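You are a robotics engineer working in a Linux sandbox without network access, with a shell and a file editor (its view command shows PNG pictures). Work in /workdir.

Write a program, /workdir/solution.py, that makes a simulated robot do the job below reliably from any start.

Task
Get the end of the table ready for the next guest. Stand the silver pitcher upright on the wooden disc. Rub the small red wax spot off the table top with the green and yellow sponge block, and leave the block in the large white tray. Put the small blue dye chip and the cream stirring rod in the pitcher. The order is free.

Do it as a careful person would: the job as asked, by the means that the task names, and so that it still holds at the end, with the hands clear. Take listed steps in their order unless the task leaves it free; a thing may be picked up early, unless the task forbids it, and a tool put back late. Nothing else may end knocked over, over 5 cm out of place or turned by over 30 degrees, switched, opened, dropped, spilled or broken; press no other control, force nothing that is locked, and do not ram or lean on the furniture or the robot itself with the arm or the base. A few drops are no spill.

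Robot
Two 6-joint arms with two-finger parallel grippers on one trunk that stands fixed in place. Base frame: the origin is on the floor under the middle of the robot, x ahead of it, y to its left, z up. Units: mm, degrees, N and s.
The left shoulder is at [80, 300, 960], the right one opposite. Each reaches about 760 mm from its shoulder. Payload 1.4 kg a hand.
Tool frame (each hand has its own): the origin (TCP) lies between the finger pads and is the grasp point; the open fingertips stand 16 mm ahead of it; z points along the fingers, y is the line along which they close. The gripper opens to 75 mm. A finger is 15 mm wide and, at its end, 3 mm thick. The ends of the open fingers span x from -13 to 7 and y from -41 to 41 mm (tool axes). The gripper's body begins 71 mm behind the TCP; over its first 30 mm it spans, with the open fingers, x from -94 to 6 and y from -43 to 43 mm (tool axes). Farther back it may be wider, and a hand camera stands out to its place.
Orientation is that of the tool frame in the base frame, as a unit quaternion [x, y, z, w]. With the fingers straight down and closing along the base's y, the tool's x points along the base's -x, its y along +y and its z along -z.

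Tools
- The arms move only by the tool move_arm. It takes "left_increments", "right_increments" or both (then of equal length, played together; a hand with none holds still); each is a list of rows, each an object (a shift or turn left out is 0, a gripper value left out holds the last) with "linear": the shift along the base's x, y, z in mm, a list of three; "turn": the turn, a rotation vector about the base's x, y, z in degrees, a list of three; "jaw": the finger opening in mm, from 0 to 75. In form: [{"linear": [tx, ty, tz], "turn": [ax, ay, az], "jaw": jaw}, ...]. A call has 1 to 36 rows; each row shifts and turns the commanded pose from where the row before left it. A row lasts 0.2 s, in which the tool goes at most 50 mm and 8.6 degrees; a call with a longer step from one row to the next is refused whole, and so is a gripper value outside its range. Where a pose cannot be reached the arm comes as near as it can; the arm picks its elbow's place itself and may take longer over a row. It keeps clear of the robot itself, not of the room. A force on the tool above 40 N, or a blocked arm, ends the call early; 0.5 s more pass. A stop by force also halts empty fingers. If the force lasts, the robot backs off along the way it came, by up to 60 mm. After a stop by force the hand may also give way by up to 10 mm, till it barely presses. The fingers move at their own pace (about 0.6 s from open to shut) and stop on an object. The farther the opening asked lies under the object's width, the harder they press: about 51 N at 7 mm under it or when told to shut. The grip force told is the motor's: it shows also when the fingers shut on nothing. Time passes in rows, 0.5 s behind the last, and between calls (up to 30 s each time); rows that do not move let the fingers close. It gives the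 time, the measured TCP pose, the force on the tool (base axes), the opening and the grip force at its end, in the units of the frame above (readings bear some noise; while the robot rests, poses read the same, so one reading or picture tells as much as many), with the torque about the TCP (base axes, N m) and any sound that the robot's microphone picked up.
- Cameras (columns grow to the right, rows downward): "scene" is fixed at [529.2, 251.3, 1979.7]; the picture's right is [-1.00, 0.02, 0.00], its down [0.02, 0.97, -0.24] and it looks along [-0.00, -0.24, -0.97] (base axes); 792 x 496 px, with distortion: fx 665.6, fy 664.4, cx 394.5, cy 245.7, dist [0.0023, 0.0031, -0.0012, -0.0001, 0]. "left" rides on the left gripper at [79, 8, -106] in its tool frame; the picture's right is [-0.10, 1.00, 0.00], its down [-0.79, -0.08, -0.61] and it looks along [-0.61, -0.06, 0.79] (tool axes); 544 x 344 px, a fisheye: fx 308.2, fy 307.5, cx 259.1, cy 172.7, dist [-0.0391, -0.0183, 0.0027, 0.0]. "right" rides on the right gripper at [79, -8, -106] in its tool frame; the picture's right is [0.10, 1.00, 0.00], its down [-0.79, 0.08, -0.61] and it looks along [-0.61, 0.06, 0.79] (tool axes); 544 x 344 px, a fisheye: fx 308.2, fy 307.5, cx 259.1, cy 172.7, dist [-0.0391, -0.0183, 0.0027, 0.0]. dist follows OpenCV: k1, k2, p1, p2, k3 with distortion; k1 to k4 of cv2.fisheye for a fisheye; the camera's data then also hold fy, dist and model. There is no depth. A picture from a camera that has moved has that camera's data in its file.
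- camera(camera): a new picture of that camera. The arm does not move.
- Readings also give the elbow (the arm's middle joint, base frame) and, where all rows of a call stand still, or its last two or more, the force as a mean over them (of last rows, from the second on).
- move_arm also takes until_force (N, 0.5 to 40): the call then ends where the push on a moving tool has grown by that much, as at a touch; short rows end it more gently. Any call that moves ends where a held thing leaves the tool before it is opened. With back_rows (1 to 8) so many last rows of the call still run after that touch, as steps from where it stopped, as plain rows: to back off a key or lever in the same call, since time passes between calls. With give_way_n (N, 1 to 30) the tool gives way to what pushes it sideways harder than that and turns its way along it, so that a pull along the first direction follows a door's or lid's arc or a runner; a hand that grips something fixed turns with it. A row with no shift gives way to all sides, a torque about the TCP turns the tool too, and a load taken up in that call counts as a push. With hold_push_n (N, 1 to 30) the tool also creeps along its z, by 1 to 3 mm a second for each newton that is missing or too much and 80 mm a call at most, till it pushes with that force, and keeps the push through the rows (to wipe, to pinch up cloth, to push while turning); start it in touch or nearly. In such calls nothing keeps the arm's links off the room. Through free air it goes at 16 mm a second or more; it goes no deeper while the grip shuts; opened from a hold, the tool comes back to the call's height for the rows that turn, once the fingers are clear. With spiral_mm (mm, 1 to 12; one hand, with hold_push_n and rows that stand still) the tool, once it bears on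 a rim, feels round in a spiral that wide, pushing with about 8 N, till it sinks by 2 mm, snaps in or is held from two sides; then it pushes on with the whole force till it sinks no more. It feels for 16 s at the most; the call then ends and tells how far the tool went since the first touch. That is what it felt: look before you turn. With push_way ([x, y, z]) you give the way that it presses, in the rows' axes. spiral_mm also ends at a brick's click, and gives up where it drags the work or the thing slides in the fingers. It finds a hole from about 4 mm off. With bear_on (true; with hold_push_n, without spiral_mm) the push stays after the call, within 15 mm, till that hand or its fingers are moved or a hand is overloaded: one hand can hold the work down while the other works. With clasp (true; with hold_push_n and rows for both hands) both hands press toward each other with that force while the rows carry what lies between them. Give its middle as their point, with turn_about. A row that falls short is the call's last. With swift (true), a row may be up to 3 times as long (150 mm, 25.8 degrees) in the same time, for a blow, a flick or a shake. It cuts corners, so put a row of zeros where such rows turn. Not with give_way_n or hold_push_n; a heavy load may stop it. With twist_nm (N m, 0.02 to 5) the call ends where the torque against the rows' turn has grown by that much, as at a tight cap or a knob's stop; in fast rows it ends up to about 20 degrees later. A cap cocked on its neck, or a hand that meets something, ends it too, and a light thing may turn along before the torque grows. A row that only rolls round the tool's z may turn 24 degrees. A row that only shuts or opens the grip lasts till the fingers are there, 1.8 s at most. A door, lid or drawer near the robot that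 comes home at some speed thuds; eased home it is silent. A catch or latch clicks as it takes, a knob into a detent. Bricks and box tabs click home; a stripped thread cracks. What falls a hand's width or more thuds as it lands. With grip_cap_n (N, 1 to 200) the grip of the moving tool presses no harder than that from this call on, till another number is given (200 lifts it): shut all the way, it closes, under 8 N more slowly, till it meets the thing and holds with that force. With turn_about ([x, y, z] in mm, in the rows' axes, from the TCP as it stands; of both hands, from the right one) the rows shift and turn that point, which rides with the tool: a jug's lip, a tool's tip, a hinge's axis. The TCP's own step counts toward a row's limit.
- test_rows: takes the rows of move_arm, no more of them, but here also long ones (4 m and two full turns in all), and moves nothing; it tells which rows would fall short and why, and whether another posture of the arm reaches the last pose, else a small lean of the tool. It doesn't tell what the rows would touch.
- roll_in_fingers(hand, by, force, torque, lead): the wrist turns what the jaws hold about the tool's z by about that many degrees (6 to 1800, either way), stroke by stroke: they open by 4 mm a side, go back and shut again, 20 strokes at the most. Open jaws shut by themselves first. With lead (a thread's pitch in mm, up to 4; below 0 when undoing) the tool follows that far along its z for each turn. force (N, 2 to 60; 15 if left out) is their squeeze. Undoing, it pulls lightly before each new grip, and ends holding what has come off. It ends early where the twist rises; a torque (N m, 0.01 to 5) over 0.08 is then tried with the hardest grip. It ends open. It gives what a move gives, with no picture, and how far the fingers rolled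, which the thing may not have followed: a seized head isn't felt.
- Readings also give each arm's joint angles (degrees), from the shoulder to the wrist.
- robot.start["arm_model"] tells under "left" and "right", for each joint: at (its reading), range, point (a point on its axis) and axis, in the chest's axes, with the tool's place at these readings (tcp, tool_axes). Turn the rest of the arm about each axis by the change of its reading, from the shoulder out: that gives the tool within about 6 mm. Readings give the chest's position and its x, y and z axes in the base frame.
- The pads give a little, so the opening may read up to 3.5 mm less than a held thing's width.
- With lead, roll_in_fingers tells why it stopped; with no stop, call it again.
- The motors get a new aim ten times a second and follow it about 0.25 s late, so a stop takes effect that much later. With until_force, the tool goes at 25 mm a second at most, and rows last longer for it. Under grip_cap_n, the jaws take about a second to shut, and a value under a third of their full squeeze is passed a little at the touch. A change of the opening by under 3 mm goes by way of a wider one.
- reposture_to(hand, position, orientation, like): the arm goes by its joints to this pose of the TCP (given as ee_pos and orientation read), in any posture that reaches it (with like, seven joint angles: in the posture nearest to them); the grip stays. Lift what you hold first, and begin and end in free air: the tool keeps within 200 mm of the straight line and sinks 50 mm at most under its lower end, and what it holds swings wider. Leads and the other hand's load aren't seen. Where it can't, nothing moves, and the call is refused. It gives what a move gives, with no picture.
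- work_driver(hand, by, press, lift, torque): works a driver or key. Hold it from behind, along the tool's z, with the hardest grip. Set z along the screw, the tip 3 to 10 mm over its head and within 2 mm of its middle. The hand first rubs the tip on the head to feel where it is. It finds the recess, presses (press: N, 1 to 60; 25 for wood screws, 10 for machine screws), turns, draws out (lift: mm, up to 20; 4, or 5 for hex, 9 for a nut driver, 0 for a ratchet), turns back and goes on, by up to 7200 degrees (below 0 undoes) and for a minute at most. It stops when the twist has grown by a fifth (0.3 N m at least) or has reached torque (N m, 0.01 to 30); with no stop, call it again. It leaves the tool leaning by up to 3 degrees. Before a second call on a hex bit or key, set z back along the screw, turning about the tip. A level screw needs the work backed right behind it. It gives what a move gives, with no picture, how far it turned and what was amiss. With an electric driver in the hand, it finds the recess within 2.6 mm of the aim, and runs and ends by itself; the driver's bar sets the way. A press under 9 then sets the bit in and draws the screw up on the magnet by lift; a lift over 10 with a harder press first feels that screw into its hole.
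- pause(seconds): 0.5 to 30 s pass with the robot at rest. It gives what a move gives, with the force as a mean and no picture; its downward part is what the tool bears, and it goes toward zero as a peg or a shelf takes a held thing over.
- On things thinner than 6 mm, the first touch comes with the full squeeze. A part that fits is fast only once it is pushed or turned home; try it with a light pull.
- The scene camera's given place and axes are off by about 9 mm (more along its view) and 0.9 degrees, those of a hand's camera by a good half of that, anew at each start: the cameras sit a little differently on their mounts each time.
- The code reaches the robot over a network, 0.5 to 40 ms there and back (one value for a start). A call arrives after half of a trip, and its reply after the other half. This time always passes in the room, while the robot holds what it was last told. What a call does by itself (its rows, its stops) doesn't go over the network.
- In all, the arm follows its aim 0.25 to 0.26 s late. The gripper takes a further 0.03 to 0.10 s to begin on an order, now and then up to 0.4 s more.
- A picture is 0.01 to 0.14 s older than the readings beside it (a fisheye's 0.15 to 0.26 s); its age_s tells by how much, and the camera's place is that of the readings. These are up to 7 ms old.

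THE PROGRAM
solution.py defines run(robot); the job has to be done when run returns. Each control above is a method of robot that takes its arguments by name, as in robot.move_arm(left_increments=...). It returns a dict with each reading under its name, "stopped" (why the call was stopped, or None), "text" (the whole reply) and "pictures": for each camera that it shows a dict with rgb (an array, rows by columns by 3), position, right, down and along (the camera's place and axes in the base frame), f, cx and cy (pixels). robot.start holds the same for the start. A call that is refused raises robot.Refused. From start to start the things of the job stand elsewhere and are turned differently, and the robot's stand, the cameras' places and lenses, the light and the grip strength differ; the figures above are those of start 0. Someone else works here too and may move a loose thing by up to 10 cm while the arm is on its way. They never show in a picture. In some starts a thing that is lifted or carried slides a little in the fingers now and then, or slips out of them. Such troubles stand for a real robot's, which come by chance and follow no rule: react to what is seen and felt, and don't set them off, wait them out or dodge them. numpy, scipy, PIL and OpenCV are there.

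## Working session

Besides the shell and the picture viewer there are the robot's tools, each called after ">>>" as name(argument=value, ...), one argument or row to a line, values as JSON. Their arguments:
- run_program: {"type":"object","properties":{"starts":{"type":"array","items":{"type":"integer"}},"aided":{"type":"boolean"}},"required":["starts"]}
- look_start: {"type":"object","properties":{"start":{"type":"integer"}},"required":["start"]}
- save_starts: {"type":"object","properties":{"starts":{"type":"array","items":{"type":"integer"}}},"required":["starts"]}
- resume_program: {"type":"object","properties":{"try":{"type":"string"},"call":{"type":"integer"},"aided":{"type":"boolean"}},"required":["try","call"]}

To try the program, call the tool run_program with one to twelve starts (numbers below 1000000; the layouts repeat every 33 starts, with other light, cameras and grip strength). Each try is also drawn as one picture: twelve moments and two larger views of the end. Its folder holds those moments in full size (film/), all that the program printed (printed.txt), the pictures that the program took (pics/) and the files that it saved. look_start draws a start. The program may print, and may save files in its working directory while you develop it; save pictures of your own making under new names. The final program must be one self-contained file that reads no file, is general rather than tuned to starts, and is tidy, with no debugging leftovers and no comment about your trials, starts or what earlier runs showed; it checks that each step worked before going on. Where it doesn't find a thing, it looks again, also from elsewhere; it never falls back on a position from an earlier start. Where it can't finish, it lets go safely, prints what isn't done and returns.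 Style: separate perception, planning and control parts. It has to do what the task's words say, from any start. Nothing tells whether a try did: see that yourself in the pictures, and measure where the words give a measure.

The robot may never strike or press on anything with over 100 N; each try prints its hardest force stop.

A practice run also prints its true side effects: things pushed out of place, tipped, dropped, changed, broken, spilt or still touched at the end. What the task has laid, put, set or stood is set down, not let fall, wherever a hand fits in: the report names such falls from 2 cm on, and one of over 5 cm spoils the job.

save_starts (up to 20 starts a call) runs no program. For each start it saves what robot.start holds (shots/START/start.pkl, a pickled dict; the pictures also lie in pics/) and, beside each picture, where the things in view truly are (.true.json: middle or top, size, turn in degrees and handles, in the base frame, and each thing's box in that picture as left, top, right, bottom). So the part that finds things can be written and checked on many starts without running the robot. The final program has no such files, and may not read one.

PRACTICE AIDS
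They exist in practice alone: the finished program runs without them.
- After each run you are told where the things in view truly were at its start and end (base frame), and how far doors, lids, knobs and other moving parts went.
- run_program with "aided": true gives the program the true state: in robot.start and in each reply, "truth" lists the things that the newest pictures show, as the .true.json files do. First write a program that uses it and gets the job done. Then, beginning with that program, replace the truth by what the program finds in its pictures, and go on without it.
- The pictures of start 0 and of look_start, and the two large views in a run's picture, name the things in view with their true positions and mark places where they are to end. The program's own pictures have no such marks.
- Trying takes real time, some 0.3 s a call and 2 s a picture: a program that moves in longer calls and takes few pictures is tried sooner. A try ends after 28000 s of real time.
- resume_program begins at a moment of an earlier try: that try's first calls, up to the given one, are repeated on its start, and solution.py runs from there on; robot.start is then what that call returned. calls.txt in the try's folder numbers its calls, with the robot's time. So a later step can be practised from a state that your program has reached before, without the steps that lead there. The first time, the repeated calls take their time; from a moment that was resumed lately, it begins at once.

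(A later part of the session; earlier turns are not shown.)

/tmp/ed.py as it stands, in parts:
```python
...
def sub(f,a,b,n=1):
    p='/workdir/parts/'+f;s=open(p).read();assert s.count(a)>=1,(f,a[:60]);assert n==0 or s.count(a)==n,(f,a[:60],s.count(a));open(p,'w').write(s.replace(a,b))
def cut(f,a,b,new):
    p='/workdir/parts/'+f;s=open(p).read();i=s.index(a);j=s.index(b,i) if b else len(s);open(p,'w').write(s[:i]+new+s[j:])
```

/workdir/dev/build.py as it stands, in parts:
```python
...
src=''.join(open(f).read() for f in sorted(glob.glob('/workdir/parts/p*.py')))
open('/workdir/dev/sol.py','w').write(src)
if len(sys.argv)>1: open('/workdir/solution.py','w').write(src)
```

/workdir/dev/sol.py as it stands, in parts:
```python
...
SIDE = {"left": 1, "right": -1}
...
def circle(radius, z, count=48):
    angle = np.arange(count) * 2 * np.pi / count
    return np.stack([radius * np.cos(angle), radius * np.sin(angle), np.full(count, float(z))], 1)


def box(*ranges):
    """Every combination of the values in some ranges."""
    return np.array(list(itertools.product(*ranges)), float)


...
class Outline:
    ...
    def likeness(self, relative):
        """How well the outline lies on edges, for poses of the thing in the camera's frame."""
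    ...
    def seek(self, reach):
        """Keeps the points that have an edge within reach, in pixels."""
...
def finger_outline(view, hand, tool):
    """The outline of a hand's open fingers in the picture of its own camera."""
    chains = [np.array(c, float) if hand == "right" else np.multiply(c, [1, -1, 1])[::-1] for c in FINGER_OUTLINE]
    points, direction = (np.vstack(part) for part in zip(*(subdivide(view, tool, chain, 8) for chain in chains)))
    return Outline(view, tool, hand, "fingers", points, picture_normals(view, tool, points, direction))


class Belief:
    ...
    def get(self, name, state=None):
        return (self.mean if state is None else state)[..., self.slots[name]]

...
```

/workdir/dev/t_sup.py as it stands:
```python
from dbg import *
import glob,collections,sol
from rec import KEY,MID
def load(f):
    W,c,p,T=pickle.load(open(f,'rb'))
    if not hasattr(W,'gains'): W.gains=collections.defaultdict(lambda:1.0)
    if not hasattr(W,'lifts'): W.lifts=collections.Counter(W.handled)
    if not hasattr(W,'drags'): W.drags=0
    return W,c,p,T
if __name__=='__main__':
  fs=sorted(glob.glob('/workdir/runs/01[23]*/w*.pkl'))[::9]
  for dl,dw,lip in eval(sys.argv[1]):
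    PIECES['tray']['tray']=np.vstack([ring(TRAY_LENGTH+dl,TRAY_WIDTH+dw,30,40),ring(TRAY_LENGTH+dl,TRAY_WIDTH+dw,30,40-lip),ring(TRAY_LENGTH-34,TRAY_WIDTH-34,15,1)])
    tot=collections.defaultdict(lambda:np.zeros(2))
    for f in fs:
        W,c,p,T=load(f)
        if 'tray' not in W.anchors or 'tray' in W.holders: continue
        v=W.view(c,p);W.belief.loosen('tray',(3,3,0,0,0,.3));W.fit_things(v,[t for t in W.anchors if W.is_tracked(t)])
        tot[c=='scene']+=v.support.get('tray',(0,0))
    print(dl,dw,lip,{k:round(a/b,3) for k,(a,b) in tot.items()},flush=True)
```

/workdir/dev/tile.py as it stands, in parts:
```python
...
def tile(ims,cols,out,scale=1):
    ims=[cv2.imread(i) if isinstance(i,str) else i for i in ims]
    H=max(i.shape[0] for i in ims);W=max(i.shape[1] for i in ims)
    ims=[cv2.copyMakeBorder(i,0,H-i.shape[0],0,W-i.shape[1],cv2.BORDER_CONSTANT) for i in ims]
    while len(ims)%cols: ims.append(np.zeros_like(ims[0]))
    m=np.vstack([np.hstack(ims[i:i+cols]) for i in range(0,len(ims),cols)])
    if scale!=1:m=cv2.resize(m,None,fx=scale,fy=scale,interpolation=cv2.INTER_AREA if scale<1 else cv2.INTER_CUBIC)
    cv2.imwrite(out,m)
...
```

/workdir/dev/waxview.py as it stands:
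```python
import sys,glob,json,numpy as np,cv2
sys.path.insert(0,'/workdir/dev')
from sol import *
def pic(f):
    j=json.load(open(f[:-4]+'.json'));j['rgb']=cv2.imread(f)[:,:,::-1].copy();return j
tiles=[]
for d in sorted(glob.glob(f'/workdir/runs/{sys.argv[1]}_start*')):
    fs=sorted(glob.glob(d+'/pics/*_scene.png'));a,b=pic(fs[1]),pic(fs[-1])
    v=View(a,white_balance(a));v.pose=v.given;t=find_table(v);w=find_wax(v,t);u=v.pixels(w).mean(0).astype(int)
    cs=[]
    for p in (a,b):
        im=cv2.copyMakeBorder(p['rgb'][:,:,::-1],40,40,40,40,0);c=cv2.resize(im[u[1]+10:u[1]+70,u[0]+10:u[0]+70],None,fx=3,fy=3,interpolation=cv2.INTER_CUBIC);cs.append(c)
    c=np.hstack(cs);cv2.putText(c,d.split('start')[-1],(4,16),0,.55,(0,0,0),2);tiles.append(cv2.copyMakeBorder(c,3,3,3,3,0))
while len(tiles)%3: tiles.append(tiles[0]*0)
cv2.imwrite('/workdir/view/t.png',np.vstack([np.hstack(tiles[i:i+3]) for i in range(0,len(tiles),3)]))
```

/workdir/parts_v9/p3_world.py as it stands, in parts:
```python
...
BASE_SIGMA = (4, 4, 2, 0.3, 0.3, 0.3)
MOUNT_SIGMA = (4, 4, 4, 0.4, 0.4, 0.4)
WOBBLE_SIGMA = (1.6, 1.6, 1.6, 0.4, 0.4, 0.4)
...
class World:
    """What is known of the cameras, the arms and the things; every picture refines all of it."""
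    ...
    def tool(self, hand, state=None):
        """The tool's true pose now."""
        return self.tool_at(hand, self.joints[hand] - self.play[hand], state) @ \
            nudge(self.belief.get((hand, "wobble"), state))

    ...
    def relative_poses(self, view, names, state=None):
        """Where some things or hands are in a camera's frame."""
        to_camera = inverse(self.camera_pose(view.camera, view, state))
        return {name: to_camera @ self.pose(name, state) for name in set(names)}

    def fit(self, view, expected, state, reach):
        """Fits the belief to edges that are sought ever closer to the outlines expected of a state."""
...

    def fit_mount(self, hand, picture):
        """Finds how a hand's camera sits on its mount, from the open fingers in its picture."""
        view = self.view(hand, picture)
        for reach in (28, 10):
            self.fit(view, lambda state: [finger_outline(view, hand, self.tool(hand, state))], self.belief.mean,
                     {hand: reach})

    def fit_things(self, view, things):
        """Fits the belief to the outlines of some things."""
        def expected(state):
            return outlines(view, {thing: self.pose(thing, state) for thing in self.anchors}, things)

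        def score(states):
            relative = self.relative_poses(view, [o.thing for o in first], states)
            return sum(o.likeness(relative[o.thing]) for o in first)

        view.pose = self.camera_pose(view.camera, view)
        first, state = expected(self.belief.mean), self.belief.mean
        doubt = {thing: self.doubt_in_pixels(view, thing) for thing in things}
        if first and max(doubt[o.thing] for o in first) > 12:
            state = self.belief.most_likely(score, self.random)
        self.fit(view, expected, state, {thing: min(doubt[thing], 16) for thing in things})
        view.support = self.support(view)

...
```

```bash
cd /workdir/dev; cat > /tmp/e.py <<'EOF'
import sys; sys.path.insert(0,'/workdir/dev')
from ed import *
cut('p3_world.py','    def fit_mount(self, hand, picture):','    def fit_things(self','''    def fit_mount(self, hand, picture):
        """Finds how a hand's camera sits on its mount, from the open fingers in its picture; roughly at first."""
        def expected(state):
            return [finger_outline(view, hand, self.tool(hand, state))]

        view, shifts = self.view(hand, picture), box(range(-20, 21, 2), range(-20, 21, 2), (-8, 0, 8))
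        states = np.tile(self.belief.mean, (len(shifts), 1))
        states[:, self.belief.slots[hand, "mount"]][:, :3] = shifts
        scores = expected(None)[0].likeness(self.relative_poses(view, [hand], states)[hand])
        self.fit(view, expected, states[np.argmax(scores)], {hand: 14})
        self.fit(view, expected, self.belief.mean, {hand: 10})

''')
EOF
python3 /tmp/e.py; python3 build.py; cat > t_mount.py <<'EOF'
from t_sup import *
import json,os
def old(self,hand,picture):
    view=self.view(hand,picture)
    for reach in (28,10): self.fit(view,lambda state:[finger_outline(view,hand,self.tool(hand,state))],self.belief.mean,{hand:reach})
def share(W,h,p):
    v=W.view(h,p);o=finger_outline(v,h,W.tool(h));n=len(o.points);return len(o.seek(3).points)/n
def pic(f):
    j=json.load(open(f[:-4]+'.json'));j['rgb']=cv2.imread(f)[:,:,::-1].copy();return j
D=sorted(glob.glob('/workdir/shots/*'));seen=set()
for r in sorted(glob.glob('/workdir/runs/0[2-4]*_start*'),reverse=True):
    s=r.split('start')[-1]
    if s not in seen and os.path.exists(r+'/pics/000_left.png') and r[14:17] not in('039','040'): seen.add(s);D.append(r)
d0=pickle.load(open('/workdir/shots/0/start.pkl','rb'))
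k=int(sys.argv[1]);S=[];diffs=[]
for r in D[::-1][k::2]:
    d=pickle.load(open(r+'/start.pkl','rb')) if 'shots' in r else d0
    for h in SIDE:
        p=pic(f'{r}/pics/000_{h}.png');A,B=World(d),World(d)
        old(A,h,p);B.fit_mount(h,p);a,b=share(A,h,p),share(B,h,p);S.append((a,b))
        ma,mb=A.belief.get((h,'mount')),B.belief.get((h,'mount'));diffs.append(np.abs(ma-mb)[:3].max())
        if min(a,b)<0.75 or diffs[-1]>1.5: print(r[9:],h,'%.2f %.2f'%(a,b),ma,mb,flush=True)
print(len(S),np.percentile(S,(0,5,50),axis=0).round(2).tolist(),np.percentile(diffs,(50,95)))
EOF
(timeout 280 python3 t_mount.py 0 > /tmp/m0.txt 2>&1 & timeout 280 python3 t_mount.py 1 > /tmp/m1.txt 2>&1; wait); cat /tmp/m0.txt /tmp/m1.txt
```

```text
runs/026_start21439 left 0.69 0.68 [-2.6 -0.3 -7.6  0.  -0.   0.1] [-2.9 -0.2 -7.6 -0.  -0.1 -0. ]
runs/026_start41024 right 0.53 0.52 [-0.9 -4.6 -6.4  0.2 -0.2 -0.2] [-0.8 -4.7 -6.3  0.2 -0.1 -0.2]
runs/027_start42002 left 0.70 0.81 [-3.3 -0.7  5.   0.  -0.1 -0.1] [-3.2 -1.6  7.   0.  -0.2 -0.1]
runs/027_start42006 right 0.60 0.55 [-2.9 -1.3 -7.7  0.1 -0.1 -0.1] [-3.  -1.2 -7.4  0.1 -0.1 -0.1]
runs/028_start42013 right 0.71 0.71 [ 3.4 -4.2  2.3  0.1  0.1 -0.1] [ 3.4 -4.2  2.3  0.1  0.1 -0.1]
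runs/028_start42022 right 0.69 0.66 [-1.9  2.2 -7.6 -0.  -0.  -0. ] [-1.9  2.2 -7.7 -0.  -0.  -0. ]
runs/029_start42019 right 0.69 0.74 [-1.9 -5.3  6.9  0.1 -0.   0.1] [-2.1 -5.6  8.   0.1 -0.1  0. ]
runs/029_start42025 right 0.72 0.84 [-1.9  1.9 -5.3 -0.1 -0.   0.1] [-2.   3.1 -8.5 -0.1 -0.   0. ]
runs/029_start42032 right 0.68 0.69 [ 3.3 -5.2  5.5  0.1  0.1 -0.1] [ 3.4 -5.4  5.6  0.1  0.  -0.1]
runs/032_start42021 right 0.41 0.89 [ 2.2 -2.1 -1.7 -0.   0.   0.1] [ -0.5  -6.9 -10.1   0.1   0.1  -0. ]
runs/032_start42046 right 0.65 0.65 [ 5.1 -3.7  5.2  0.1  0.1 -0. ] [ 5.1 -3.6  5.   0.1  0.1 -0. ]
runs/032_start42060 right 0.64 0.63 [ 1.2  2.  -4.6 -0.1  0.1  0.1] [ 1.3  2.1 -4.6 -0.1  0.1  0.1]
runs/032_start42081 right 0.72 0.73 [ 5.2 -1.3  3.4 -0.   0.2 -0. ] [ 5.2 -1.3  3.4 -0.   0.2 -0. ]
runs/033_start50001 right 0.74 0.74 [ 0.5  4.3  6.3 -0.1  0.   0. ] [ 0.5  4.3  6.2 -0.1  0.   0. ]
runs/033_start50006 right 0.60 0.60 [-0.3 -0.5 -7.4 -0.   0.  -0. ] [-0.3 -0.5 -7.3 -0.   0.1 -0. ]
runs/033_start50008 right 0.70 0.70 [-1.9 -0.1  3.1 -0.  -0.1 -0.1] [-1.9 -0.1  3.1 -0.  -0.1 -0.1]
runs/033_start50010 left 0.49 0.48 [ 0.5  2.3  6.9 -0.  -0.1 -0.2] [ 0.5  2.3  6.8  0.  -0.1 -0.2]
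runs/036_start50011 right 0.73 0.74 [ 1.6 -2.9  3.4  0.   0.1  0. ] [ 1.6 -2.9  3.4  0.   0.1  0. ]
runs/036_start51003 right 0.52 0.51 [-0.7 -1.   5.   0.1 -0.1 -0.1] [-0.6 -1.8  6.6  0.  -0.1 -0.1]
runs/036_start51007 left 0.49 0.50 [-1.6  1.5  6.6  0.  -0.1 -0.1] [-1.6  1.4  6.8  0.  -0.1 -0.1]
runs/036_start51009 right 0.66 0.66 [-2.4  0.7  7.4  0.  -0.1  0.1] [-2.4  0.7  7.4  0.  -0.1  0.1]
runs/037_start51015 left 0.74 0.74 [-0.1 -4.2  2.2  0.1  0.1  0.1] [-0.1 -4.2  2.2  0.1  0.1  0.1]
runs/037_start51015 right 0.41 0.80 [ 2.4 -0.4 -2.9  0.   0.1  0. ] [ 4.5 -0.1 -9.8 -0.   0.2  0. ]
runs/037_start51017 left 0.70 0.84 [-1.9 -2.7  4.   0.  -0.   0.1] [-1.8 -3.5  5.4  0.  -0.   0.1]
runs/037_start51021 left 0.72 0.68 [-3.6  2.6  7.5 -0.1 -0.1  0.1] [-3.7  2.7  7.3 -0.1 -0.1  0.1]
runs/038_start51023 left 0.40 0.63 [ 0.5 -0.1  1.2  0.  -0.  -0.1] [-1.2  4.7 -6.5 -0.   0.1  0.2]
runs/038_start51025 right 0.76 0.71 [ 4.4 -0.6 -6.6  0.   0.1 -0.1] [ 4.4 -0.5 -6.5  0.   0.1 -0.1]
runs/038_start51027 left 0.50 0.50 [-3.3  4.6  4.6 -0.  -0.2 -0.2] [-3.3  4.6  4.6 -0.1 -0.2 -0.2]
runs/038_start51027 right 0.69 0.69 [-1.4 -2.1  6.   0.   0.   0.1] [-1.4 -2.2  6.1  0.   0.   0.1]
runs/038_start51031 right 0.71 0.70 [-1.1 -0.9  6.4  0.1 -0.1 -0.2] [-1.1 -1.   6.5  0.1 -0.1 -0.2]
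runs/041_start51154 right 0.49 0.58 [-1.6  0.3  3.1  0.   0.   0.2] [-1.9 -0.3  4.7  0.   0.   0.1]
runs/042_start52000 left 0.31 0.51 [-2.2 -0.9 -1.9 -0.  -0.   0. ] [-3.6 -3.3 -7.6  0.1 -0.2 -0. ]
runs/042_start52010 right 0.70 0.72 [-1.2  0.9 -7.5 -0.1 -0.  -0. ] [-1.2  0.9 -7.3 -0.  -0.1 -0.1]
runs/043_start52012 right 0.16 0.78 [-0.8 -1.   0.2  0.  -0.1 -0. ] [-9.8 -9.8 -1.1  0.1 -0.2  0. ]
runs/043_start52015 right 0.81 0.92 [-4.4  5.1 -1.3 -0.1 -0.1 -0.1] [-4.3  6.1 -3.2 -0.1 -0.2 -0.1]
runs/043_start52021 right 0.78 0.74 [-1.3 -1.5  3.9 -0.1 -0.   0. ] [-1.3 -1.5  4.  -0.  -0.   0. ]
shots/4 right 0.72 0.72 [-0.1 -8.  -1.7  0.1  0.   0. ] [-0.1 -8.  -1.6  0.1  0.  -0. ]
shots/38 left 0.57 0.53 [-4.7  1.4  7.9  0.   0.   0.2] [-4.6  1.4  7.9  0.   0.   0.2]
shots/33187 right 0.70 0.71 [ 2.9 -0.9  7.   0.   0.  -0. ] [ 2.9 -0.8  6.9  0.   0.  -0.1]
shots/33091 left 0.60 0.60 [-4.  -1.9  5.7  0.1  0.   0.1] [-4.  -1.9  5.7  0.1  0.   0.1]
shots/33019 left 0.88 0.56 [ 1.6  4.1 11.9 -0.1  0.1  0. ] [ 1.1  5.7  8.2 -0.   0.  -0.1]
shots/32 left 0.53 0.53 [-0.2  5.   7.   0.  -0.1 -0.1] [-0.2  5.   7.1  0.  -0.1 -0.1]
shots/30 left 0.56 0.74 [-2.7  1.9  6.1 -0.   0.1  0.1] [-2.5  0.8  9.  -0.   0.   0.1]
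shots/296 right 0.74 0.74 [ 0.8  0.2  7.  -0.   0.   0. ] [ 0.8  0.1  7.1 -0.   0.1  0. ]
shots/287 right 0.76 0.87 [-2.5  1.7 -2.7 -0.  -0.  -0. ] [-2.5  2.4 -4.4 -0.1 -0.1 -0. ]
shots/276 left 0.75 0.76 [-3.7 -3.2  4.9  0.1 -0.   0.2] [-3.7 -3.3  4.9  0.1 -0.   0.2]
shots/267 left 0.70 0.71 [-3.9  1.4  9.1  0.  -0.1  0.1] [-3.9  1.3  9.2  0.  -0.1  0.1]
shots/26 left 0.70 0.69 [-1.4  1.9  8.2 -0.  -0.   0. ] [-1.4  1.9  8.2 -0.  -0.   0. ]
shots/230 right 0.77 0.91 [ 3.6  2.8 -3.  -0.1  0.1 -0. ] [ 3.7  4.1 -6.1 -0.1  0.2  0. ]
shots/227 left 0.72 0.73 [-2.3 -2.1 -6.   0.  -0.1  0.1] [-2.4 -2.4 -5.6  0.  -0.   0.1]
shots/221 right 0.35 0.45 [-6.4 -1.1  0.   0.  -0.2  0. ] [-8.2  2.1 -4.7 -0.1 -0.1  0.2]
shots/22 left 0.60 0.62 [-0.6 -3.9 -4.   0.1 -0.1  0.1] [-0.7 -4.  -4.1  0.2 -0.   0.1]
shots/218 right 0.54 0.57 [-1.3  0.7  6.6  0.  -0.  -0. ] [-1.2  0.5  7.   0.  -0.   0. ]
shots/214 left 0.69 0.69 [-5.6  0.7 -5.8  0.  -0.1  0.2] [-5.6  0.7 -5.8  0.  -0.1  0.2]
shots/214 right 0.88 0.74 [ 4.9 -1.3 -9.   0.   0.2 -0. ] [ 4.8 -2.4 -5.9  0.1  0.1 -0.1]
shots/210 left 0.73 0.73 [ 4.1 -0.   7.7 -0.   0.1  0. ] [ 4.1 -0.1  7.8 -0.   0.1  0. ]
shots/201 left 0.53 0.45 [ 2.4 -4.1  5.1  0.1 -0.  -0.2] [ 2.6 -3.5  3.   0.1  0.  -0.1]
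shots/201 right 0.80 0.85 [-0.3  0.6 -2.2 -0.1  0.  -0.1] [-0.3  2.  -4.7 -0.   0.  -0.1]
shots/20 left 0.34 0.36 [ 2.6  3.1  5.4 -0.1  0.  -0.1] [ 2.6  3.1  5.4 -0.1  0.1 -0. ]
shots/20 right 0.67 0.67 [ 3.6 -1.1  0.8 -0.   0.1  0. ] [ 3.6 -1.1  0.6 -0.   0.1  0. ]
shots/17 left 0.74 0.72 [-2.7  3.2 -1.4 -0.1 -0.   0. ] [-2.6  3.2 -1.4 -0.1 -0.   0.1]
shots/15 right 0.55 0.69 [ 2.2  3.   9.4 -0.  -0.  -0.2] [ 2.3  2.7 10.2 -0.  -0.  -0.1]
290 [[0.16, 0.36], [0.54, 0.59], [0.84, 0.84]] [0.  1.8]
runs/026_start40203 left 0.88 0.91 [-1.1  1.9 -2.2 -0.1 -0.   0.1] [-1.3  3.4 -4.6 -0.1  0.   0.2]
runs/026_start40203 right 0.55 0.61 [ 2.8  1.3 -7.1  0.   0.  -0.1] [ 2.9  1.3 -7.4  0.   0.1 -0.1]
runs/026_start41003 left 0.73 0.74 [-6.7 -6.9  1.   0.1 -0.2  0. ] [-6.7 -6.9  1.   0.1 -0.2  0. ]
runs/027_start42010 left 0.31 0.74 [ 1.1  0.5  6.  -0.   0.  -0.1] [-0.1  4.3  9.8 -0.1  0.   0.1]
runs/027_start42010 right 0.73 0.87 [-0.1  1.3 -5.6 -0.   0.  -0. ] [-0.2  2.4 -8.3 -0.1 -0.  -0.1]
runs/028_start42012 right 0.67 0.66 [-0.8  0.6 -5.6  0.  -0.  -0.1] [-0.8  0.6 -5.6  0.  -0.  -0.1]
runs/028_start42014 left 0.76 0.74 [ 0.2 -2.8 -4.8  0.1  0.   0.2] [ 0.2 -2.9 -4.7  0.1  0.   0.2]
runs/028_start42014 right 0.71 0.70 [ 1.8 -2.8  7.9  0.1  0.  -0.1] [ 1.9 -2.7  7.7  0.1  0.  -0.1]
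runs/029_start42024 left 0.54 0.54 [ 5.1  2.9  5.7  0.   0.1 -0.1] [ 5.1  2.9  5.7 -0.   0.1 -0.1]
runs/029_start42024 right 0.69 0.71 [-2.1  3.3  9.7 -0.1 -0.   0.1] [-2.1  3.6  9.3 -0.1 -0.   0.1]
runs/029_start42026 left 0.67 0.66 [-1.6  4.  -1.5 -0.1 -0.   0.2] [-1.6  3.9 -1.6 -0.1 -0.   0.2]
runs/029_start42029 right 0.64 0.64 [ 0.9 -2.1 -9.3  0.1 -0.1 -0.1] [ 0.9 -2.1 -9.3  0.1 -0.1 -0.1]
runs/032_start42015 left 0.39 0.38 [-4.5  0.2  3.6 -0.  -0.1  0.1] [-4.5  0.2  3.6 -0.  -0.1  0.1]
runs/032_start42028 right 0.53 0.52 [ 0.7  5.7  5.1 -0.   0.1  0.2] [ 0.6  5.4  6.  -0.   0.1  0.2]
runs/032_start42039 left 0.74 0.74 [-0.6 -2.1  5.5  0.  -0.   0. ] [-0.6 -2.2  5.5  0.  -0.   0. ]
runs/032_start42039 right 0.43 0.43 [-4.5 -2.2 -6.2 -0.1  0.1  0.1] [-4.5 -2.  -6.8 -0.1  0.1  0.1]
runs/032_start42062 right 0.74 0.73 [ 1.6 -3.8 -4.7  0.1  0.1  0. ] [ 1.6 -3.8 -4.7  0.1  0.1  0. ]
runs/033_start50003 left 0.64 0.76 [ 1.5 -1.8  4.8  0.1  0.1  0.1] [ 1.7 -2.7  6.9  0.1  0.1  0.1]
runs/033_start50005 right 0.36 0.67 [-2.2 -2.4  0.4  0.1 -0.   0.1] [-5.   2.3 -7.9 -0.  -0.1  0. ]
runs/033_start50009 left 0.37 0.68 [ 1.5 -0.1  1.9  0.   0.1  0. ] [ 3.8  4.5 -6.2 -0.1  0.  -0. ]
runs/036_start51000 left 0.32 0.32 [-2.1 -0.7  2.1 -0.  -0.1 -0. ] [-2.2 -0.8  2.4 -0.  -0.1 -0.1]
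runs/036_start51002 left 0.78 0.87 [-2.5  3.4 -1.7 -0.1 -0.   0.1] [-2.6  4.7 -4.9 -0.1 -0.1  0.1]
runs/036_start51006 left 0.64 0.62 [-4.   3.3 -4.3 -0.1 -0.1  0.1] [-4.   3.3 -4.2 -0.1 -0.1  0.1]
runs/036_start51008 left 0.56 0.56 [ 0.7  0.3  6.6  0.  -0.  -0.1] [ 0.7  0.3  6.5  0.  -0.  -0.1]
runs/037_start51014 left 0.30 0.31 [-3.5  2.7  2.9 -0.  -0.1 -0. ] [-3.4  2.8  2.6 -0.1 -0.1  0. ]
runs/037_start51018 left 0.62 0.65 [-4.8 -2.2 -7.4  0.1 -0.   0.2] [-5.2 -2.6 -8.   0.1 -0.   0.2]
runs/037_start51022 left 0.74 0.74 [ 4.  -4.8  2.   0.1  0.1 -0.1] [ 4.  -4.8  2.1  0.1  0.1 -0.1]
runs/037_start51022 right 0.75 0.74 [-4.8  0.2 -4.9 -0.  -0.1  0. ] [-4.8  0.2 -4.9 -0.  -0.1  0. ]
runs/038_start51030 left 0.63 0.82 [-4.1  1.4 -4.3 -0.  -0.1  0.1] [-4.2  2.1 -6.2 -0.1 -0.1  0. ]
runs/038_start51034 right 0.71 0.71 [ 1.3  0.7 -7.8  0.   0.  -0. ] [ 1.3  0.7 -8.   0.   0.  -0. ]
runs/041_start51100 right 0.69 0.66 [ 2.4  0.2  2.6 -0.   0.  -0.1] [ 2.4  0.2  2.5 -0.   0.  -0.1]
runs/042_start52001 left 0.71 0.71 [-3.6 -3.5 -1.7  0.1 -0.1  0.2] [-3.6 -3.5 -1.6  0.1 -0.1  0.2]
runs/042_start52005 left 0.44 0.52 [-1.   3.1 -1.5 -0.1 -0.1 -0. ] [-1.1  4.  -4.2 -0.1 -0.1 -0. ]
runs/042_start52005 right 0.70 0.70 [ 3.  -1.   1.  -0.   0.1 -0.1] [ 2.9 -1.   1.  -0.   0.1 -0.1]
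runs/044_start52014 left 0.48 0.82 [ 9.2 -1.2  3.6  0.1  0.4  0.1] [11.1 -2.2  0.6  0.1  0.4  0. ]
runs/044_start52014 right 0.44 0.44 [-1.1  0.   4.   0.  -0.   0. ] [-1.   0.1  3.8  0.  -0.   0.1]
shots/7 left 0.52 0.52 [ 1.   2.7  6.9  0.  -0.  -0.1] [ 1.   2.7  7.   0.  -0.  -0.1]
shots/7 right 0.68 0.69 [ 1.2  2.6 -7.5 -0.   0.  -0. ] [ 1.2  2.6 -7.8 -0.1  0.  -0. ]
shots/5 left 0.31 0.55 [-1.8  2.1 -1.  -0.2 -0.1 -0.1] [-8.4 -1.7 -5.4  0.  -0.1  0.2]
shots/39 right 0.34 0.34 [-2.7 -2.  -0.   0.1 -0.   0.1] [-2.7 -2.   0.   0.1 -0.   0.1]
shots/35 right 0.72 0.72 [ 3.  -1.8  6.6  0.1  0.1 -0.1] [ 3.  -1.7  6.5  0.1  0.1 -0.1]
shots/33289 left 0.73 0.73 [ 2.8 -1.7  3.2  0.1  0.1  0.1] [ 2.8 -1.7  3.3  0.1  0.1  0.1]
shots/33289 right 0.33 0.33 [ 3.3 -3.3  0.7  0.   0.1  0. ] [ 3.3 -3.3  0.6  0.   0.1  0. ]
shots/33088 left 0.48 0.48 [ 0.3  3.   7.7  0.  -0.1 -0.2] [ 0.3  3.   7.6  0.  -0.1 -0.2]
shots/33088 right 0.39 0.39 [ 0.3  0.6 -1.2  0.1  0.   0.1] [ 0.4  0.5 -1.2  0.1  0.   0.1]
shots/33022 right 0.29 0.47 [-4.1 -1.1  3.5 -0.  -0.1 -0.1] [-0.7  7.9  7.5 -0.  -0.   0.1]
shots/31 left 0.37 0.37 [-0.3 -5.5 -1.4  0.1 -0.  -0. ] [-0.2 -5.5 -1.5  0.1 -0.  -0. ]
shots/295 left 0.82 0.92 [-3.5 -0.7 -4.5 -0.  -0.1  0.1] [-3.6  0.2 -6.8 -0.  -0.1  0.1]
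shots/295 right 0.65 0.65 [-2.5 -2.3 -8.7 -0.   0.   0.1] [-2.5 -2.3 -8.7 -0.   0.   0.1]
shots/293 right 0.67 0.68 [-1.7  2.4  8.4  0.  -0.1 -0.1] [-1.7  2.2  8.7  0.  -0.1 -0.1]
shots/288 right 0.69 0.69 [-0.8  5.2  1.7 -0.1  0.   0. ] [-0.8  5.2  1.8 -0.1 -0.   0. ]
shots/286 right 0.71 0.71 [ 0.7 -1.8  6.4  0.1 -0.1 -0.1] [ 0.6 -1.8  6.5  0.1 -0.1 -0.1]
shots/284 right 0.64 0.63 [ 0.4  2.7  5.6 -0.   0.   0. ] [ 0.4  2.6  5.5 -0.   0.   0. ]
shots/282 right 0.66 0.66 [ 3.9 -4.  -4.8  0.1  0.2  0. ] [ 3.9 -4.  -4.8  0.1  0.2  0. ]
shots/271 right 0.82 0.66 [ 1.1 -1.5 -8.7  0.   0.  -0. ] [ 1.2 -1.5 -8.6  0.   0.1 -0. ]
shots/268 right 0.71 0.71 [-3.7 -2.9  3.3  0.  -0.   0.1] [-3.7 -2.9  3.3  0.  -0.   0.1]
shots/266 left 0.27 0.62 [-1.8 -2.9 -3.   0.1 -0.   0.2] [ 4.6 -8.  -9.9  0.2  0.2  0.1]
shots/259 right 0.69 0.63 [-1.4 -4.7  6.2  0.  -0.   0. ] [-1.4 -4.6  5.8  0.1 -0.1 -0. ]
shots/257 right 0.71 0.71 [ 0.6  2.6 -4.7 -0.1  0.  -0.1] [ 0.7  2.6 -4.5 -0.1  0.1 -0.1]
shots/255 right 0.71 0.71 [-1.7 -2.1  2.3 -0.  -0.   0. ] [-1.7 -2.1  2.3 -0.  -0.   0. ]
shots/251 left 0.37 0.77 [-2.4  1.5  1.4 -0.1 -0.1  0. ] [ 5.4  4.3  9.9 -0.1  0.2  0.1]
shots/251 right 0.26 0.82 [ 3.1  1.4 -0.9  0.   0.1  0.1] [ 4.8  6.3  8.2 -0.2  0.2  0.1]
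shots/246 right 0.37 0.80 [-3.1 -1.4  3.4  0.  -0.1  0. ] [-5.7  3.4 -5.8 -0.1 -0.2  0. ]
shots/240 right 0.60 0.60 [-0.4 -3.6 -8.3  0.1  0.1  0.1] [-0.4 -3.6 -8.3  0.1  0.1  0.1]
shots/228 left 0.39 0.35 [ 0.9  5.7  0.2 -0.1  0.  -0. ] [-3.   7.4  5.6 -0.2 -0.1 -0. ]
shots/226 right 0.78 0.71 [ 2.3 -1.5 -7.8  0.   0.  -0.2] [ 2.5 -1.4 -7.5  0.   0.1 -0.1]
shots/224 right 0.78 0.70 [-2.8 -0.1 -4.9  0.  -0.  -0. ] [-2.7 -0.3 -4.5  0.  -0.   0. ]
shots/220 right 0.78 0.74 [-2.7  0.1 -2.4 -0.   0.   0. ] [-2.6  0.2 -2.3  0.   0.  -0. ]
shots/217 right 0.39 0.73 [ 2.3  4.2  0.4 -0.1  0.1 -0.1] [ 4.6  3.7  9.3 -0.1  0.1 -0.1]
shots/211 right 0.68 0.71 [ 0.5  1.7 -6.3 -0.1  0.  -0. ] [ 0.3  1.7 -6.5 -0.1 -0.  -0.1]
shots/208 right 0.34 0.76 [-0.7 -0.8  1.3  0.  -0.  -0. ] [-3.2  3.8 -7.4 -0.1 -0.1 -0. ]
shots/204 left 0.66 0.66 [-2.5 -3.4 -0.7  0.  -0.1 -0. ] [-2.5 -3.4 -0.7  0.  -0.1 -0. ]
shots/18 left 0.27 0.75 [ 1.5 -0.3  0.6  0.   0.  -0.1] [-1.2  4.6 10.8 -0.  -0.  -0. ]
shots/16 right 0.37 0.37 [ 2.3 -2.2 -0.6  0.1  0.1  0. ] [ 2.3 -2.2 -0.6  0.1  0.1  0.1]
shots/12 left 0.74 0.74 [ 5.  -1.2  5.5 -0.   0.1 -0.1] [ 5.  -1.2  5.5 -0.   0.1 -0.1]
shots/10 left 0.69 0.70 [ 0.6 -1.3  8.1  0.1  0.  -0. ] [ 0.6 -1.3  8.2  0.1  0.  -0. ]
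290 [[0.26, 0.31], [0.37, 0.52], [0.83, 0.83]] [0.  2.9]
```

```bash
cd /workdir/dev; sed -n '/^class Outline/,/def likeness/p' ../parts/p2_fit.py; sed -n '/def seek/,/^def outlines/p' ../parts/p2_fit.py | tail -n +8; grep -n '"fingers"' ../parts/*.py | cut -c1-200; sed -n '/^def edge_strength/,/^class Outline/p' ../parts/p2_fit.py | head -40; cat > t_mv.py <<'EOF'
from t_sup import *
import json
def pic(f):
    j=json.load(open(f[:-4]+'.json'));j['rgb']=cv2.imread(f)[:,:,::-1].copy();return j
T=[]
for s,h in eval(sys.argv[1]):
    d=pickle.load(open(f'/workdir/shots/{s}/start.pkl','rb'));W=World(d);p=d['pictures'][h];W.fit_mount(h,p)
    v=W.view(h,p);o=finger_outline(v,h,W.tool(h));im=p['rgb'][:,:,::-1].copy()
    for u in o.pixels: cv2.circle(im,tuple(u.round().astype(int).tolist()),1,(0,0,255),-1)
    for u in o.seek(3).targets: cv2.circle(im,tuple(u.round().astype(int).tolist()),1,(0,255,0),-1)
    T.append(im[100:,20:500])
cv2.imwrite('/workdir/view/t.png',np.vstack([np.hstack(T[i:i+3]) for i in range(0,len(T),3)]))
EOF
python3 t_mv.py "[(20,'left'),(39,'right'),(33289,'right'),(31,'left'),(16,'right'),(228,'left'),(33088,'left'),(221,'right'),(7,'left')]"
```

```text
class Outline:
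    """Points on the part of a piece's outline that should show in a picture, and the edges found near them."""

    def __init__(self, view, pose, thing, piece, points, normals):
        self.view, self.thing, self.piece, self.points, self.normals = view, thing, piece, points, normals
        self.expected = len(points)
        self.pixels = view.pixels(place(pose, points))
        pixels_per_mm = view.focal[0] / np.linalg.norm(place(pose, points) - view.position, axis=1)
        self.noise = np.hypot(0.6, SHAPE_DOUBT.get(thing, 0.8) * pixels_per_mm)

    def likeness(self, relative):
        self.weight = np.full(found.sum(), min(0.5, 8 / max(1, found.sum())))
        return self

    def misfit(self, relative):
        """Distances from the edges in pixels, for poses of the thing in the camera's frame."""
        return ((self.view.lens(place(relative, self.points)) - self.targets) * self.normals).sum(-1)


def outlines(view, poses, things):
../parts/p2_fit.py:12:             "knob": {"cream": 0.02, "wood": 0.04}, "fingers": {"dark": 0.08}}
../parts/p2_fit.py:123:    if piece != "fingers":
../parts/p2_fit.py:185:    return Outline(view, tool, hand, "fingers", points, picture_normals(view, tool, points, direction))
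def edge_strength(piece, drop):
    """How many times the least step the cues fall off outward; drop tells that for one cue."""
    steps = np.array([drop(cue) / least for cue, least in EDGE_CUES[piece].items()])
    return np.linalg.norm(steps, axis=0) if piece == "body" else steps.max(0)


def find_edges(view, pixels, normals, piece, reach):
    """How far along each normal the piece's edge lies, in pixels; NaN where none shows."""
    steps = np.arange(-reach - 2, reach + 2.1, 0.5)
    line = pixels[:, None] + steps[:, None] * normals[:, None]
    along = normals[:, None, ::-1] * [1.5, -1.5]

    def drop(name):
        profile = sum(view.sample(view.cues[name], line + k * along) for k in (-1, 0, 1)) / 3
        return (profile[:, :-8] + 2 * profile[:, 2:-6] - 2 * profile[:, 6:-2] - profile[:, 8:]) / 3

    response = edge_strength(piece, drop)
    if piece != "fingers":
        covered = view.sample(view.hidden, line, outside=1)
        response *= cv2.dilate(covered, np.ones((1, 9), np.uint8))[:, 4:-4] == 0
    steps = steps[4:-4]
    best = np.argmax(response * np.exp(-0.5 * (steps / (0.8 * reach)) ** 2), axis=1).clip(2, len(steps) - 3)
    rows = np.arange(len(best))
    best = (best - 1 + np.argmax([response[rows, best + k] for k in (-1, 0, 1)], axis=0))
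    before, peak, after = (response[rows, best + k] for k in (-1, 0, 1))
    fine = np.clip(0.25 * (before - after) / np.minimum(before - 2 * peak + after, -1e-9), -0.5, 0.5)
    return np.where((peak > 1) & (peak >= before) & (peak >= after), steps[best] + fine, np.nan)


class Outline:
```

View /workdir/view/t.png

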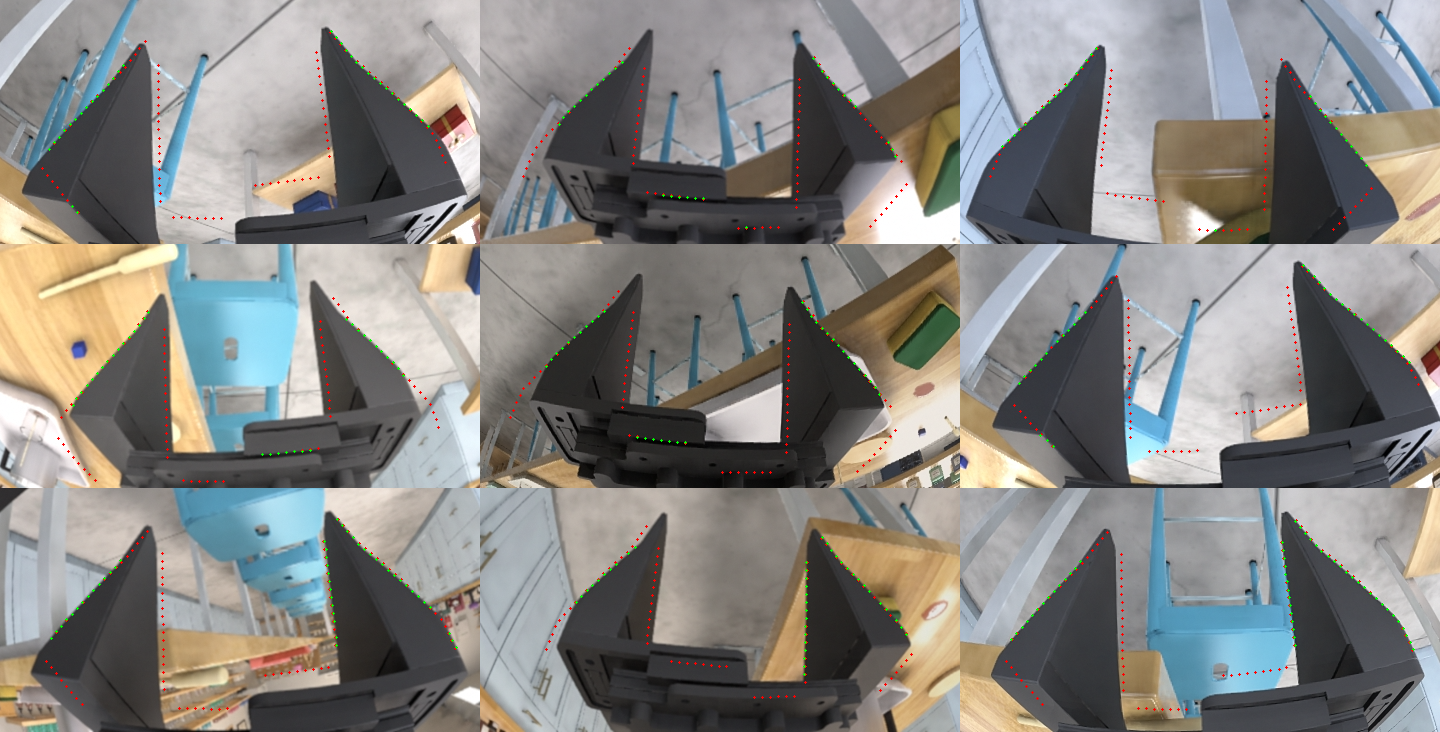

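```bash
cd /workdir/dev; cat > /tmp/e.py <<'EOF'
import sys; sys.path.insert(0,'/workdir/dev')
from ed import *
sub('p3_world.py','box(range(-20, 21, 2), range(-20, 21, 2), (-8, 0, 8))','box(range(-16, 17, 2), range(-16, 17, 2), range(-30, 31, 3))')
sub('p3_world.py','MOUNT_SIGMA = (4, 4, 4, 0.4, 0.4, 0.4)','MOUNT_SIGMA = (5, 5, 10, 0.4, 0.4, 0.4)')
sub('p3_world.py','{hand: 14}','{hand: 10}')
sub('p3_world.py','self.belief.mean, {hand: 10}','self.belief.mean, {hand: 6}')
EOF
python3 /tmp/e.py; python3 build.py; cat > t_mount.py <<'EOF'
from t_sup import *
import json,os
def share(W,h,p):
    v=W.view(h,p);o=finger_outline(v,h,W.tool(h));n=len(o.points);return len(o.seek(3).points)/n
def pic(f):
    j=json.load(open(f[:-4]+'.json'));j['rgb']=cv2.imread(f)[:,:,::-1].copy();return j
D=sorted(glob.glob('/workdir/shots/*'));seen=set()
for r in sorted(glob.glob('/workdir/runs/0[2-4]*_start*'),reverse=True):
    s=r.split('start')[-1]
    if s not in seen and os.path.exists(r+'/pics/000_left.png') and r[14:17] not in('039','040'): seen.add(s);D.append(r)
d0=pickle.load(open('/workdir/shots/0/start.pkl','rb'))
k=int(sys.argv[1]);S=[];M=[];t0=time.process_time()
for r in D[::-1][k::2]:
    d=pickle.load(open(r+'/start.pkl','rb')) if 'shots' in r else d0
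    B=World(d)
    for h in SIDE:
        p=pic(f'{r}/pics/000_{h}.png');B.fit_mount(h,p);M.append(B.belief.get((h,'mount')).copy());S.append((round(share(B,h,p),2),r[9:],h,M[-1]))
for x in sorted(S,key=lambda x:x[0])[:6]: print(*x)
print(len(S),np.percentile([x[0] for x in S],(0,5,50)).round(2).tolist(),'mean',np.mean(M,0),'sd',np.std(M,0),'max',np.abs(M).max(0),(time.process_time()-t0)/len(S))
print([x for x in S if '52014' in x[1] or '42015' in x[1]])
EOF
(timeout 280 python3 t_mount.py 0 > /tmp/m0.txt 2>&1 & timeout 280 python3 t_mount.py 1 > /tmp/m1.txt 2>&1; wait); cat /tmp/m0.txt /tmp/m1.txt; python3 t_mv.py "[(20,'left'),(39,'right'),(33289,'right'),(31,'left'),(16,'right'),(228,'left')]"
```

```text
0.61 shots/218 right [-1.1 -0.2  8.8  0.   0.   0.1]
0.66 runs/032_start42060 right [ 1.3  2.1 -4.8 -0.   0.1  0.1]
0.66 runs/036_start51003 right [-0.6 -3.   9.2 -0.  -0.  -0. ]
0.67 shots/20 right [ 3.7 -1.1  0.7 -0.   0.1  0. ]
0.69 runs/041_start51154 right [-2.2 -1.6  8.1 -0.  -0.  -0. ]
0.7 runs/028_start42022 right [-1.9  2.3 -7.9 -0.  -0.  -0.1]
290 [0.61, 0.75, 0.85] mean [-0.  -0.5 -0.   0.   0.   0. ] sd [3.  3.2 6.  0.  0.1 0.1] max [10.1  9.9 16.2  0.2  0.2  0.2] 0.31761320306896557
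[]
0.63 shots/284 right [0.4 2.7 5.8 0.  0.  0. ]
0.65 shots/282 right [ 4.  -4.  -5.   0.1  0.1  0. ]
0.66 runs/044_start52014 right [-1.6 -1.9  9.2  0.  -0.1 -0.1]
0.66 shots/255 right [-1.7 -2.   2.5  0.  -0.   0. ]
0.67 shots/268 right [-3.8 -2.9  3.6  0.   0.   0.1]
0.69 runs/041_start51100 right [ 2.5  0.1  3.3  0.   0.  -0.1]
290 [0.63, 0.73, 0.86] mean [ 0.   0.1  0.1 -0.   0.   0. ] sd [3.2 3.  6.6 0.  0.1 0.1] max [11.4  8.5 16.3  0.1  0.3  0.2] 0.3134556009655172
[(0.81, 'runs/032_start42015', 'left', array([-4.1, -3.7, 14.6, -0. , -0.1,  0.1])), (0.93, 'runs/032_start42015', 'right', array([-1.5,  1.5, -2.4, -0. ,  0. ,  0.1])), (0.82, 'runs/044_start52014', 'left', array([11.4, -2.2,  0.7,  0. ,  0.3,  0.1])), (0.66, 'runs/044_start52014', 'right', array([-1.6, -1.9,  9.2,  0. , -0.1, -0.1]))]
```

View /workdir/view/t.png

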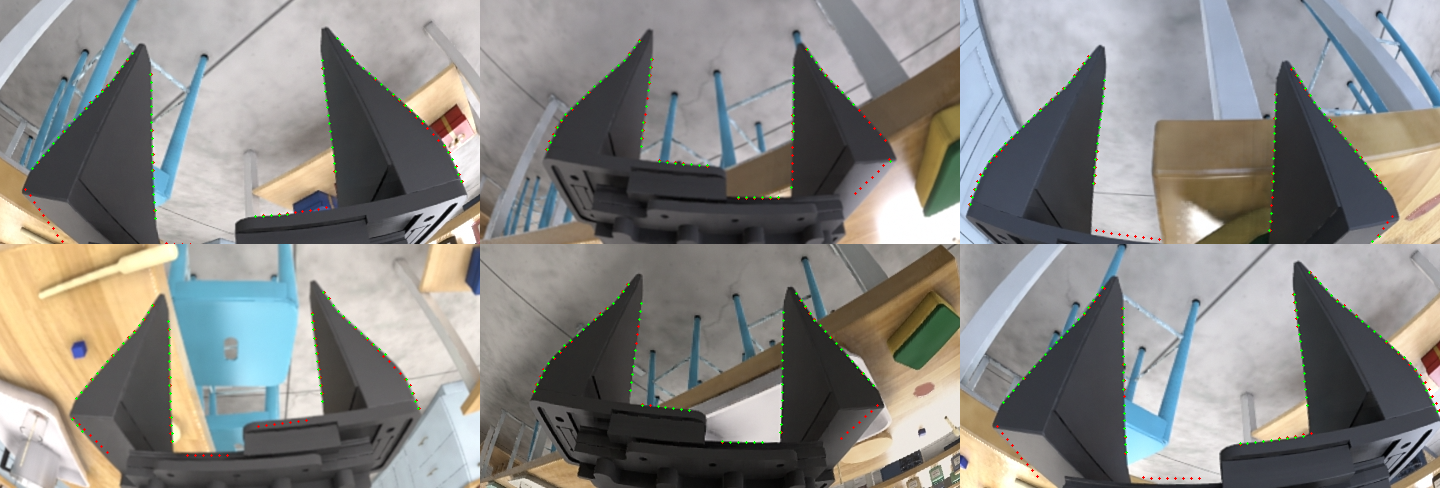

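```bash
cd /workdir/dev; sed -n 5,14p ../parts/p3_world.py; cat > /tmp/e.py <<'EOF'
import sys; sys.path.insert(0,'/workdir/dev')
from ed import *
sub('p3_world.py','MOUNT_SIGMA = (5, 5, 10, 0.4, 0.4, 0.4)','MOUNT_SIGMA = (4.5, 4.5, 9, 0.4, 0.4, 0.4)')
EOF
python3 /tmp/e.py; cat > b7.py <<'EOF'
from t_sup import *
o=[]
for r in sorted(glob.glob('/workdir/runs/03[678]*_start*')+glob.glob('/workdir/runs/04[14]*_start*')):
    fs=sorted(glob.glob(r+'/w*.pkl'))
    if not fs: continue
    A,B=load(fs[0])[0],load(fs[-1])[0]
    for h in SIDE:
        a,b=A.belief.get((h,'mount')),B.belief.get((h,'mount'));o.append((np.abs(a-b).max().round(1),r[-14:],h,a,b,B.belief.get('scene')))
for x in sorted(o,key=lambda x:-x[0])[:4]+o[-2:]: print(*x[:5])
print(np.median([x[0] for x in o]),np.std([x[5] for x in o],0),np.abs([x[5] for x in o]).max(0))
EOF
timeout 100 python3 b7.py; python3 build.py x; python3 lint.py; cd ..; awk 'length>120' solution.py | wc -l; cp solution.py dev/final_v10.py; cp -r parts parts_v10; python3 dev/waxview.py 043
```

```text
JOINT_SIGMA = (0.6, 2.0, 2.5, 2.5, 1.6, 3.0)
BASE_SIGMA = (4, 4, 2, 0.3, 0.3, 0.3)
MOUNT_SIGMA = (5, 5, 10, 0.4, 0.4, 0.4)
WOBBLE_SIGMA = (1.6, 1.6, 1.6, 0.4, 0.4, 0.4)
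SLIDE_SIGMA = (8, 8, 8, 6, 6, 6)
IN_HAND_SIGMA = {"pitcher": (2, 2, 2, 1.5, 1.5, 2), "rod": (3, 3, 3, 4, 4, 4)}
WELL_FITTING = 0.7

# How much of its outline must fit for a thing to be taken as found at a new place: if it is missed at its old
# one, and if it may only be hidden there.
10.6 037_start51014 left [-2.8  3.   2.7 -0.1 -0.1 -0. ] [-3.3 -1.1 13.3 -0.2  0.3  0. ]
9.4 036_start51000 left [-1.2 -0.6  1.2 -0.  -0.  -0. ] [-0.5 -4.7 10.6 -0.6 -0.3 -0.2]
6.2 036_start51007 left [-0.6  1.3  6.5  0.  -0.1 -0.1] [ 0.  -2.1 12.7 -0.7  0.2  0.3]
5.6 036_start51003 right [-0.3 -0.7  5.3  0.  -0.1 -0.1] [-1.2 -3.2 10.9 -0.2  0.1 -0.2]
0.3 044_start52014 left [-1.1 -2.4 -1.2  0.  -0.  -0.1] [-0.8 -2.3 -1.1  0.   0.1 -0.1]
5.4 044_start52014 right [-1.   0.1  5.3  0.  -0.  -0. ] [-1.8 -2.4 10.6 -0.4  0.  -0.3]
0.75 [11.4 12.7 11.4  0.8  0.7  0.5] [31.4 26.2 30.2  2.3  1.9  1.3]
unused []
dups set()
attrs never read set()
0
```

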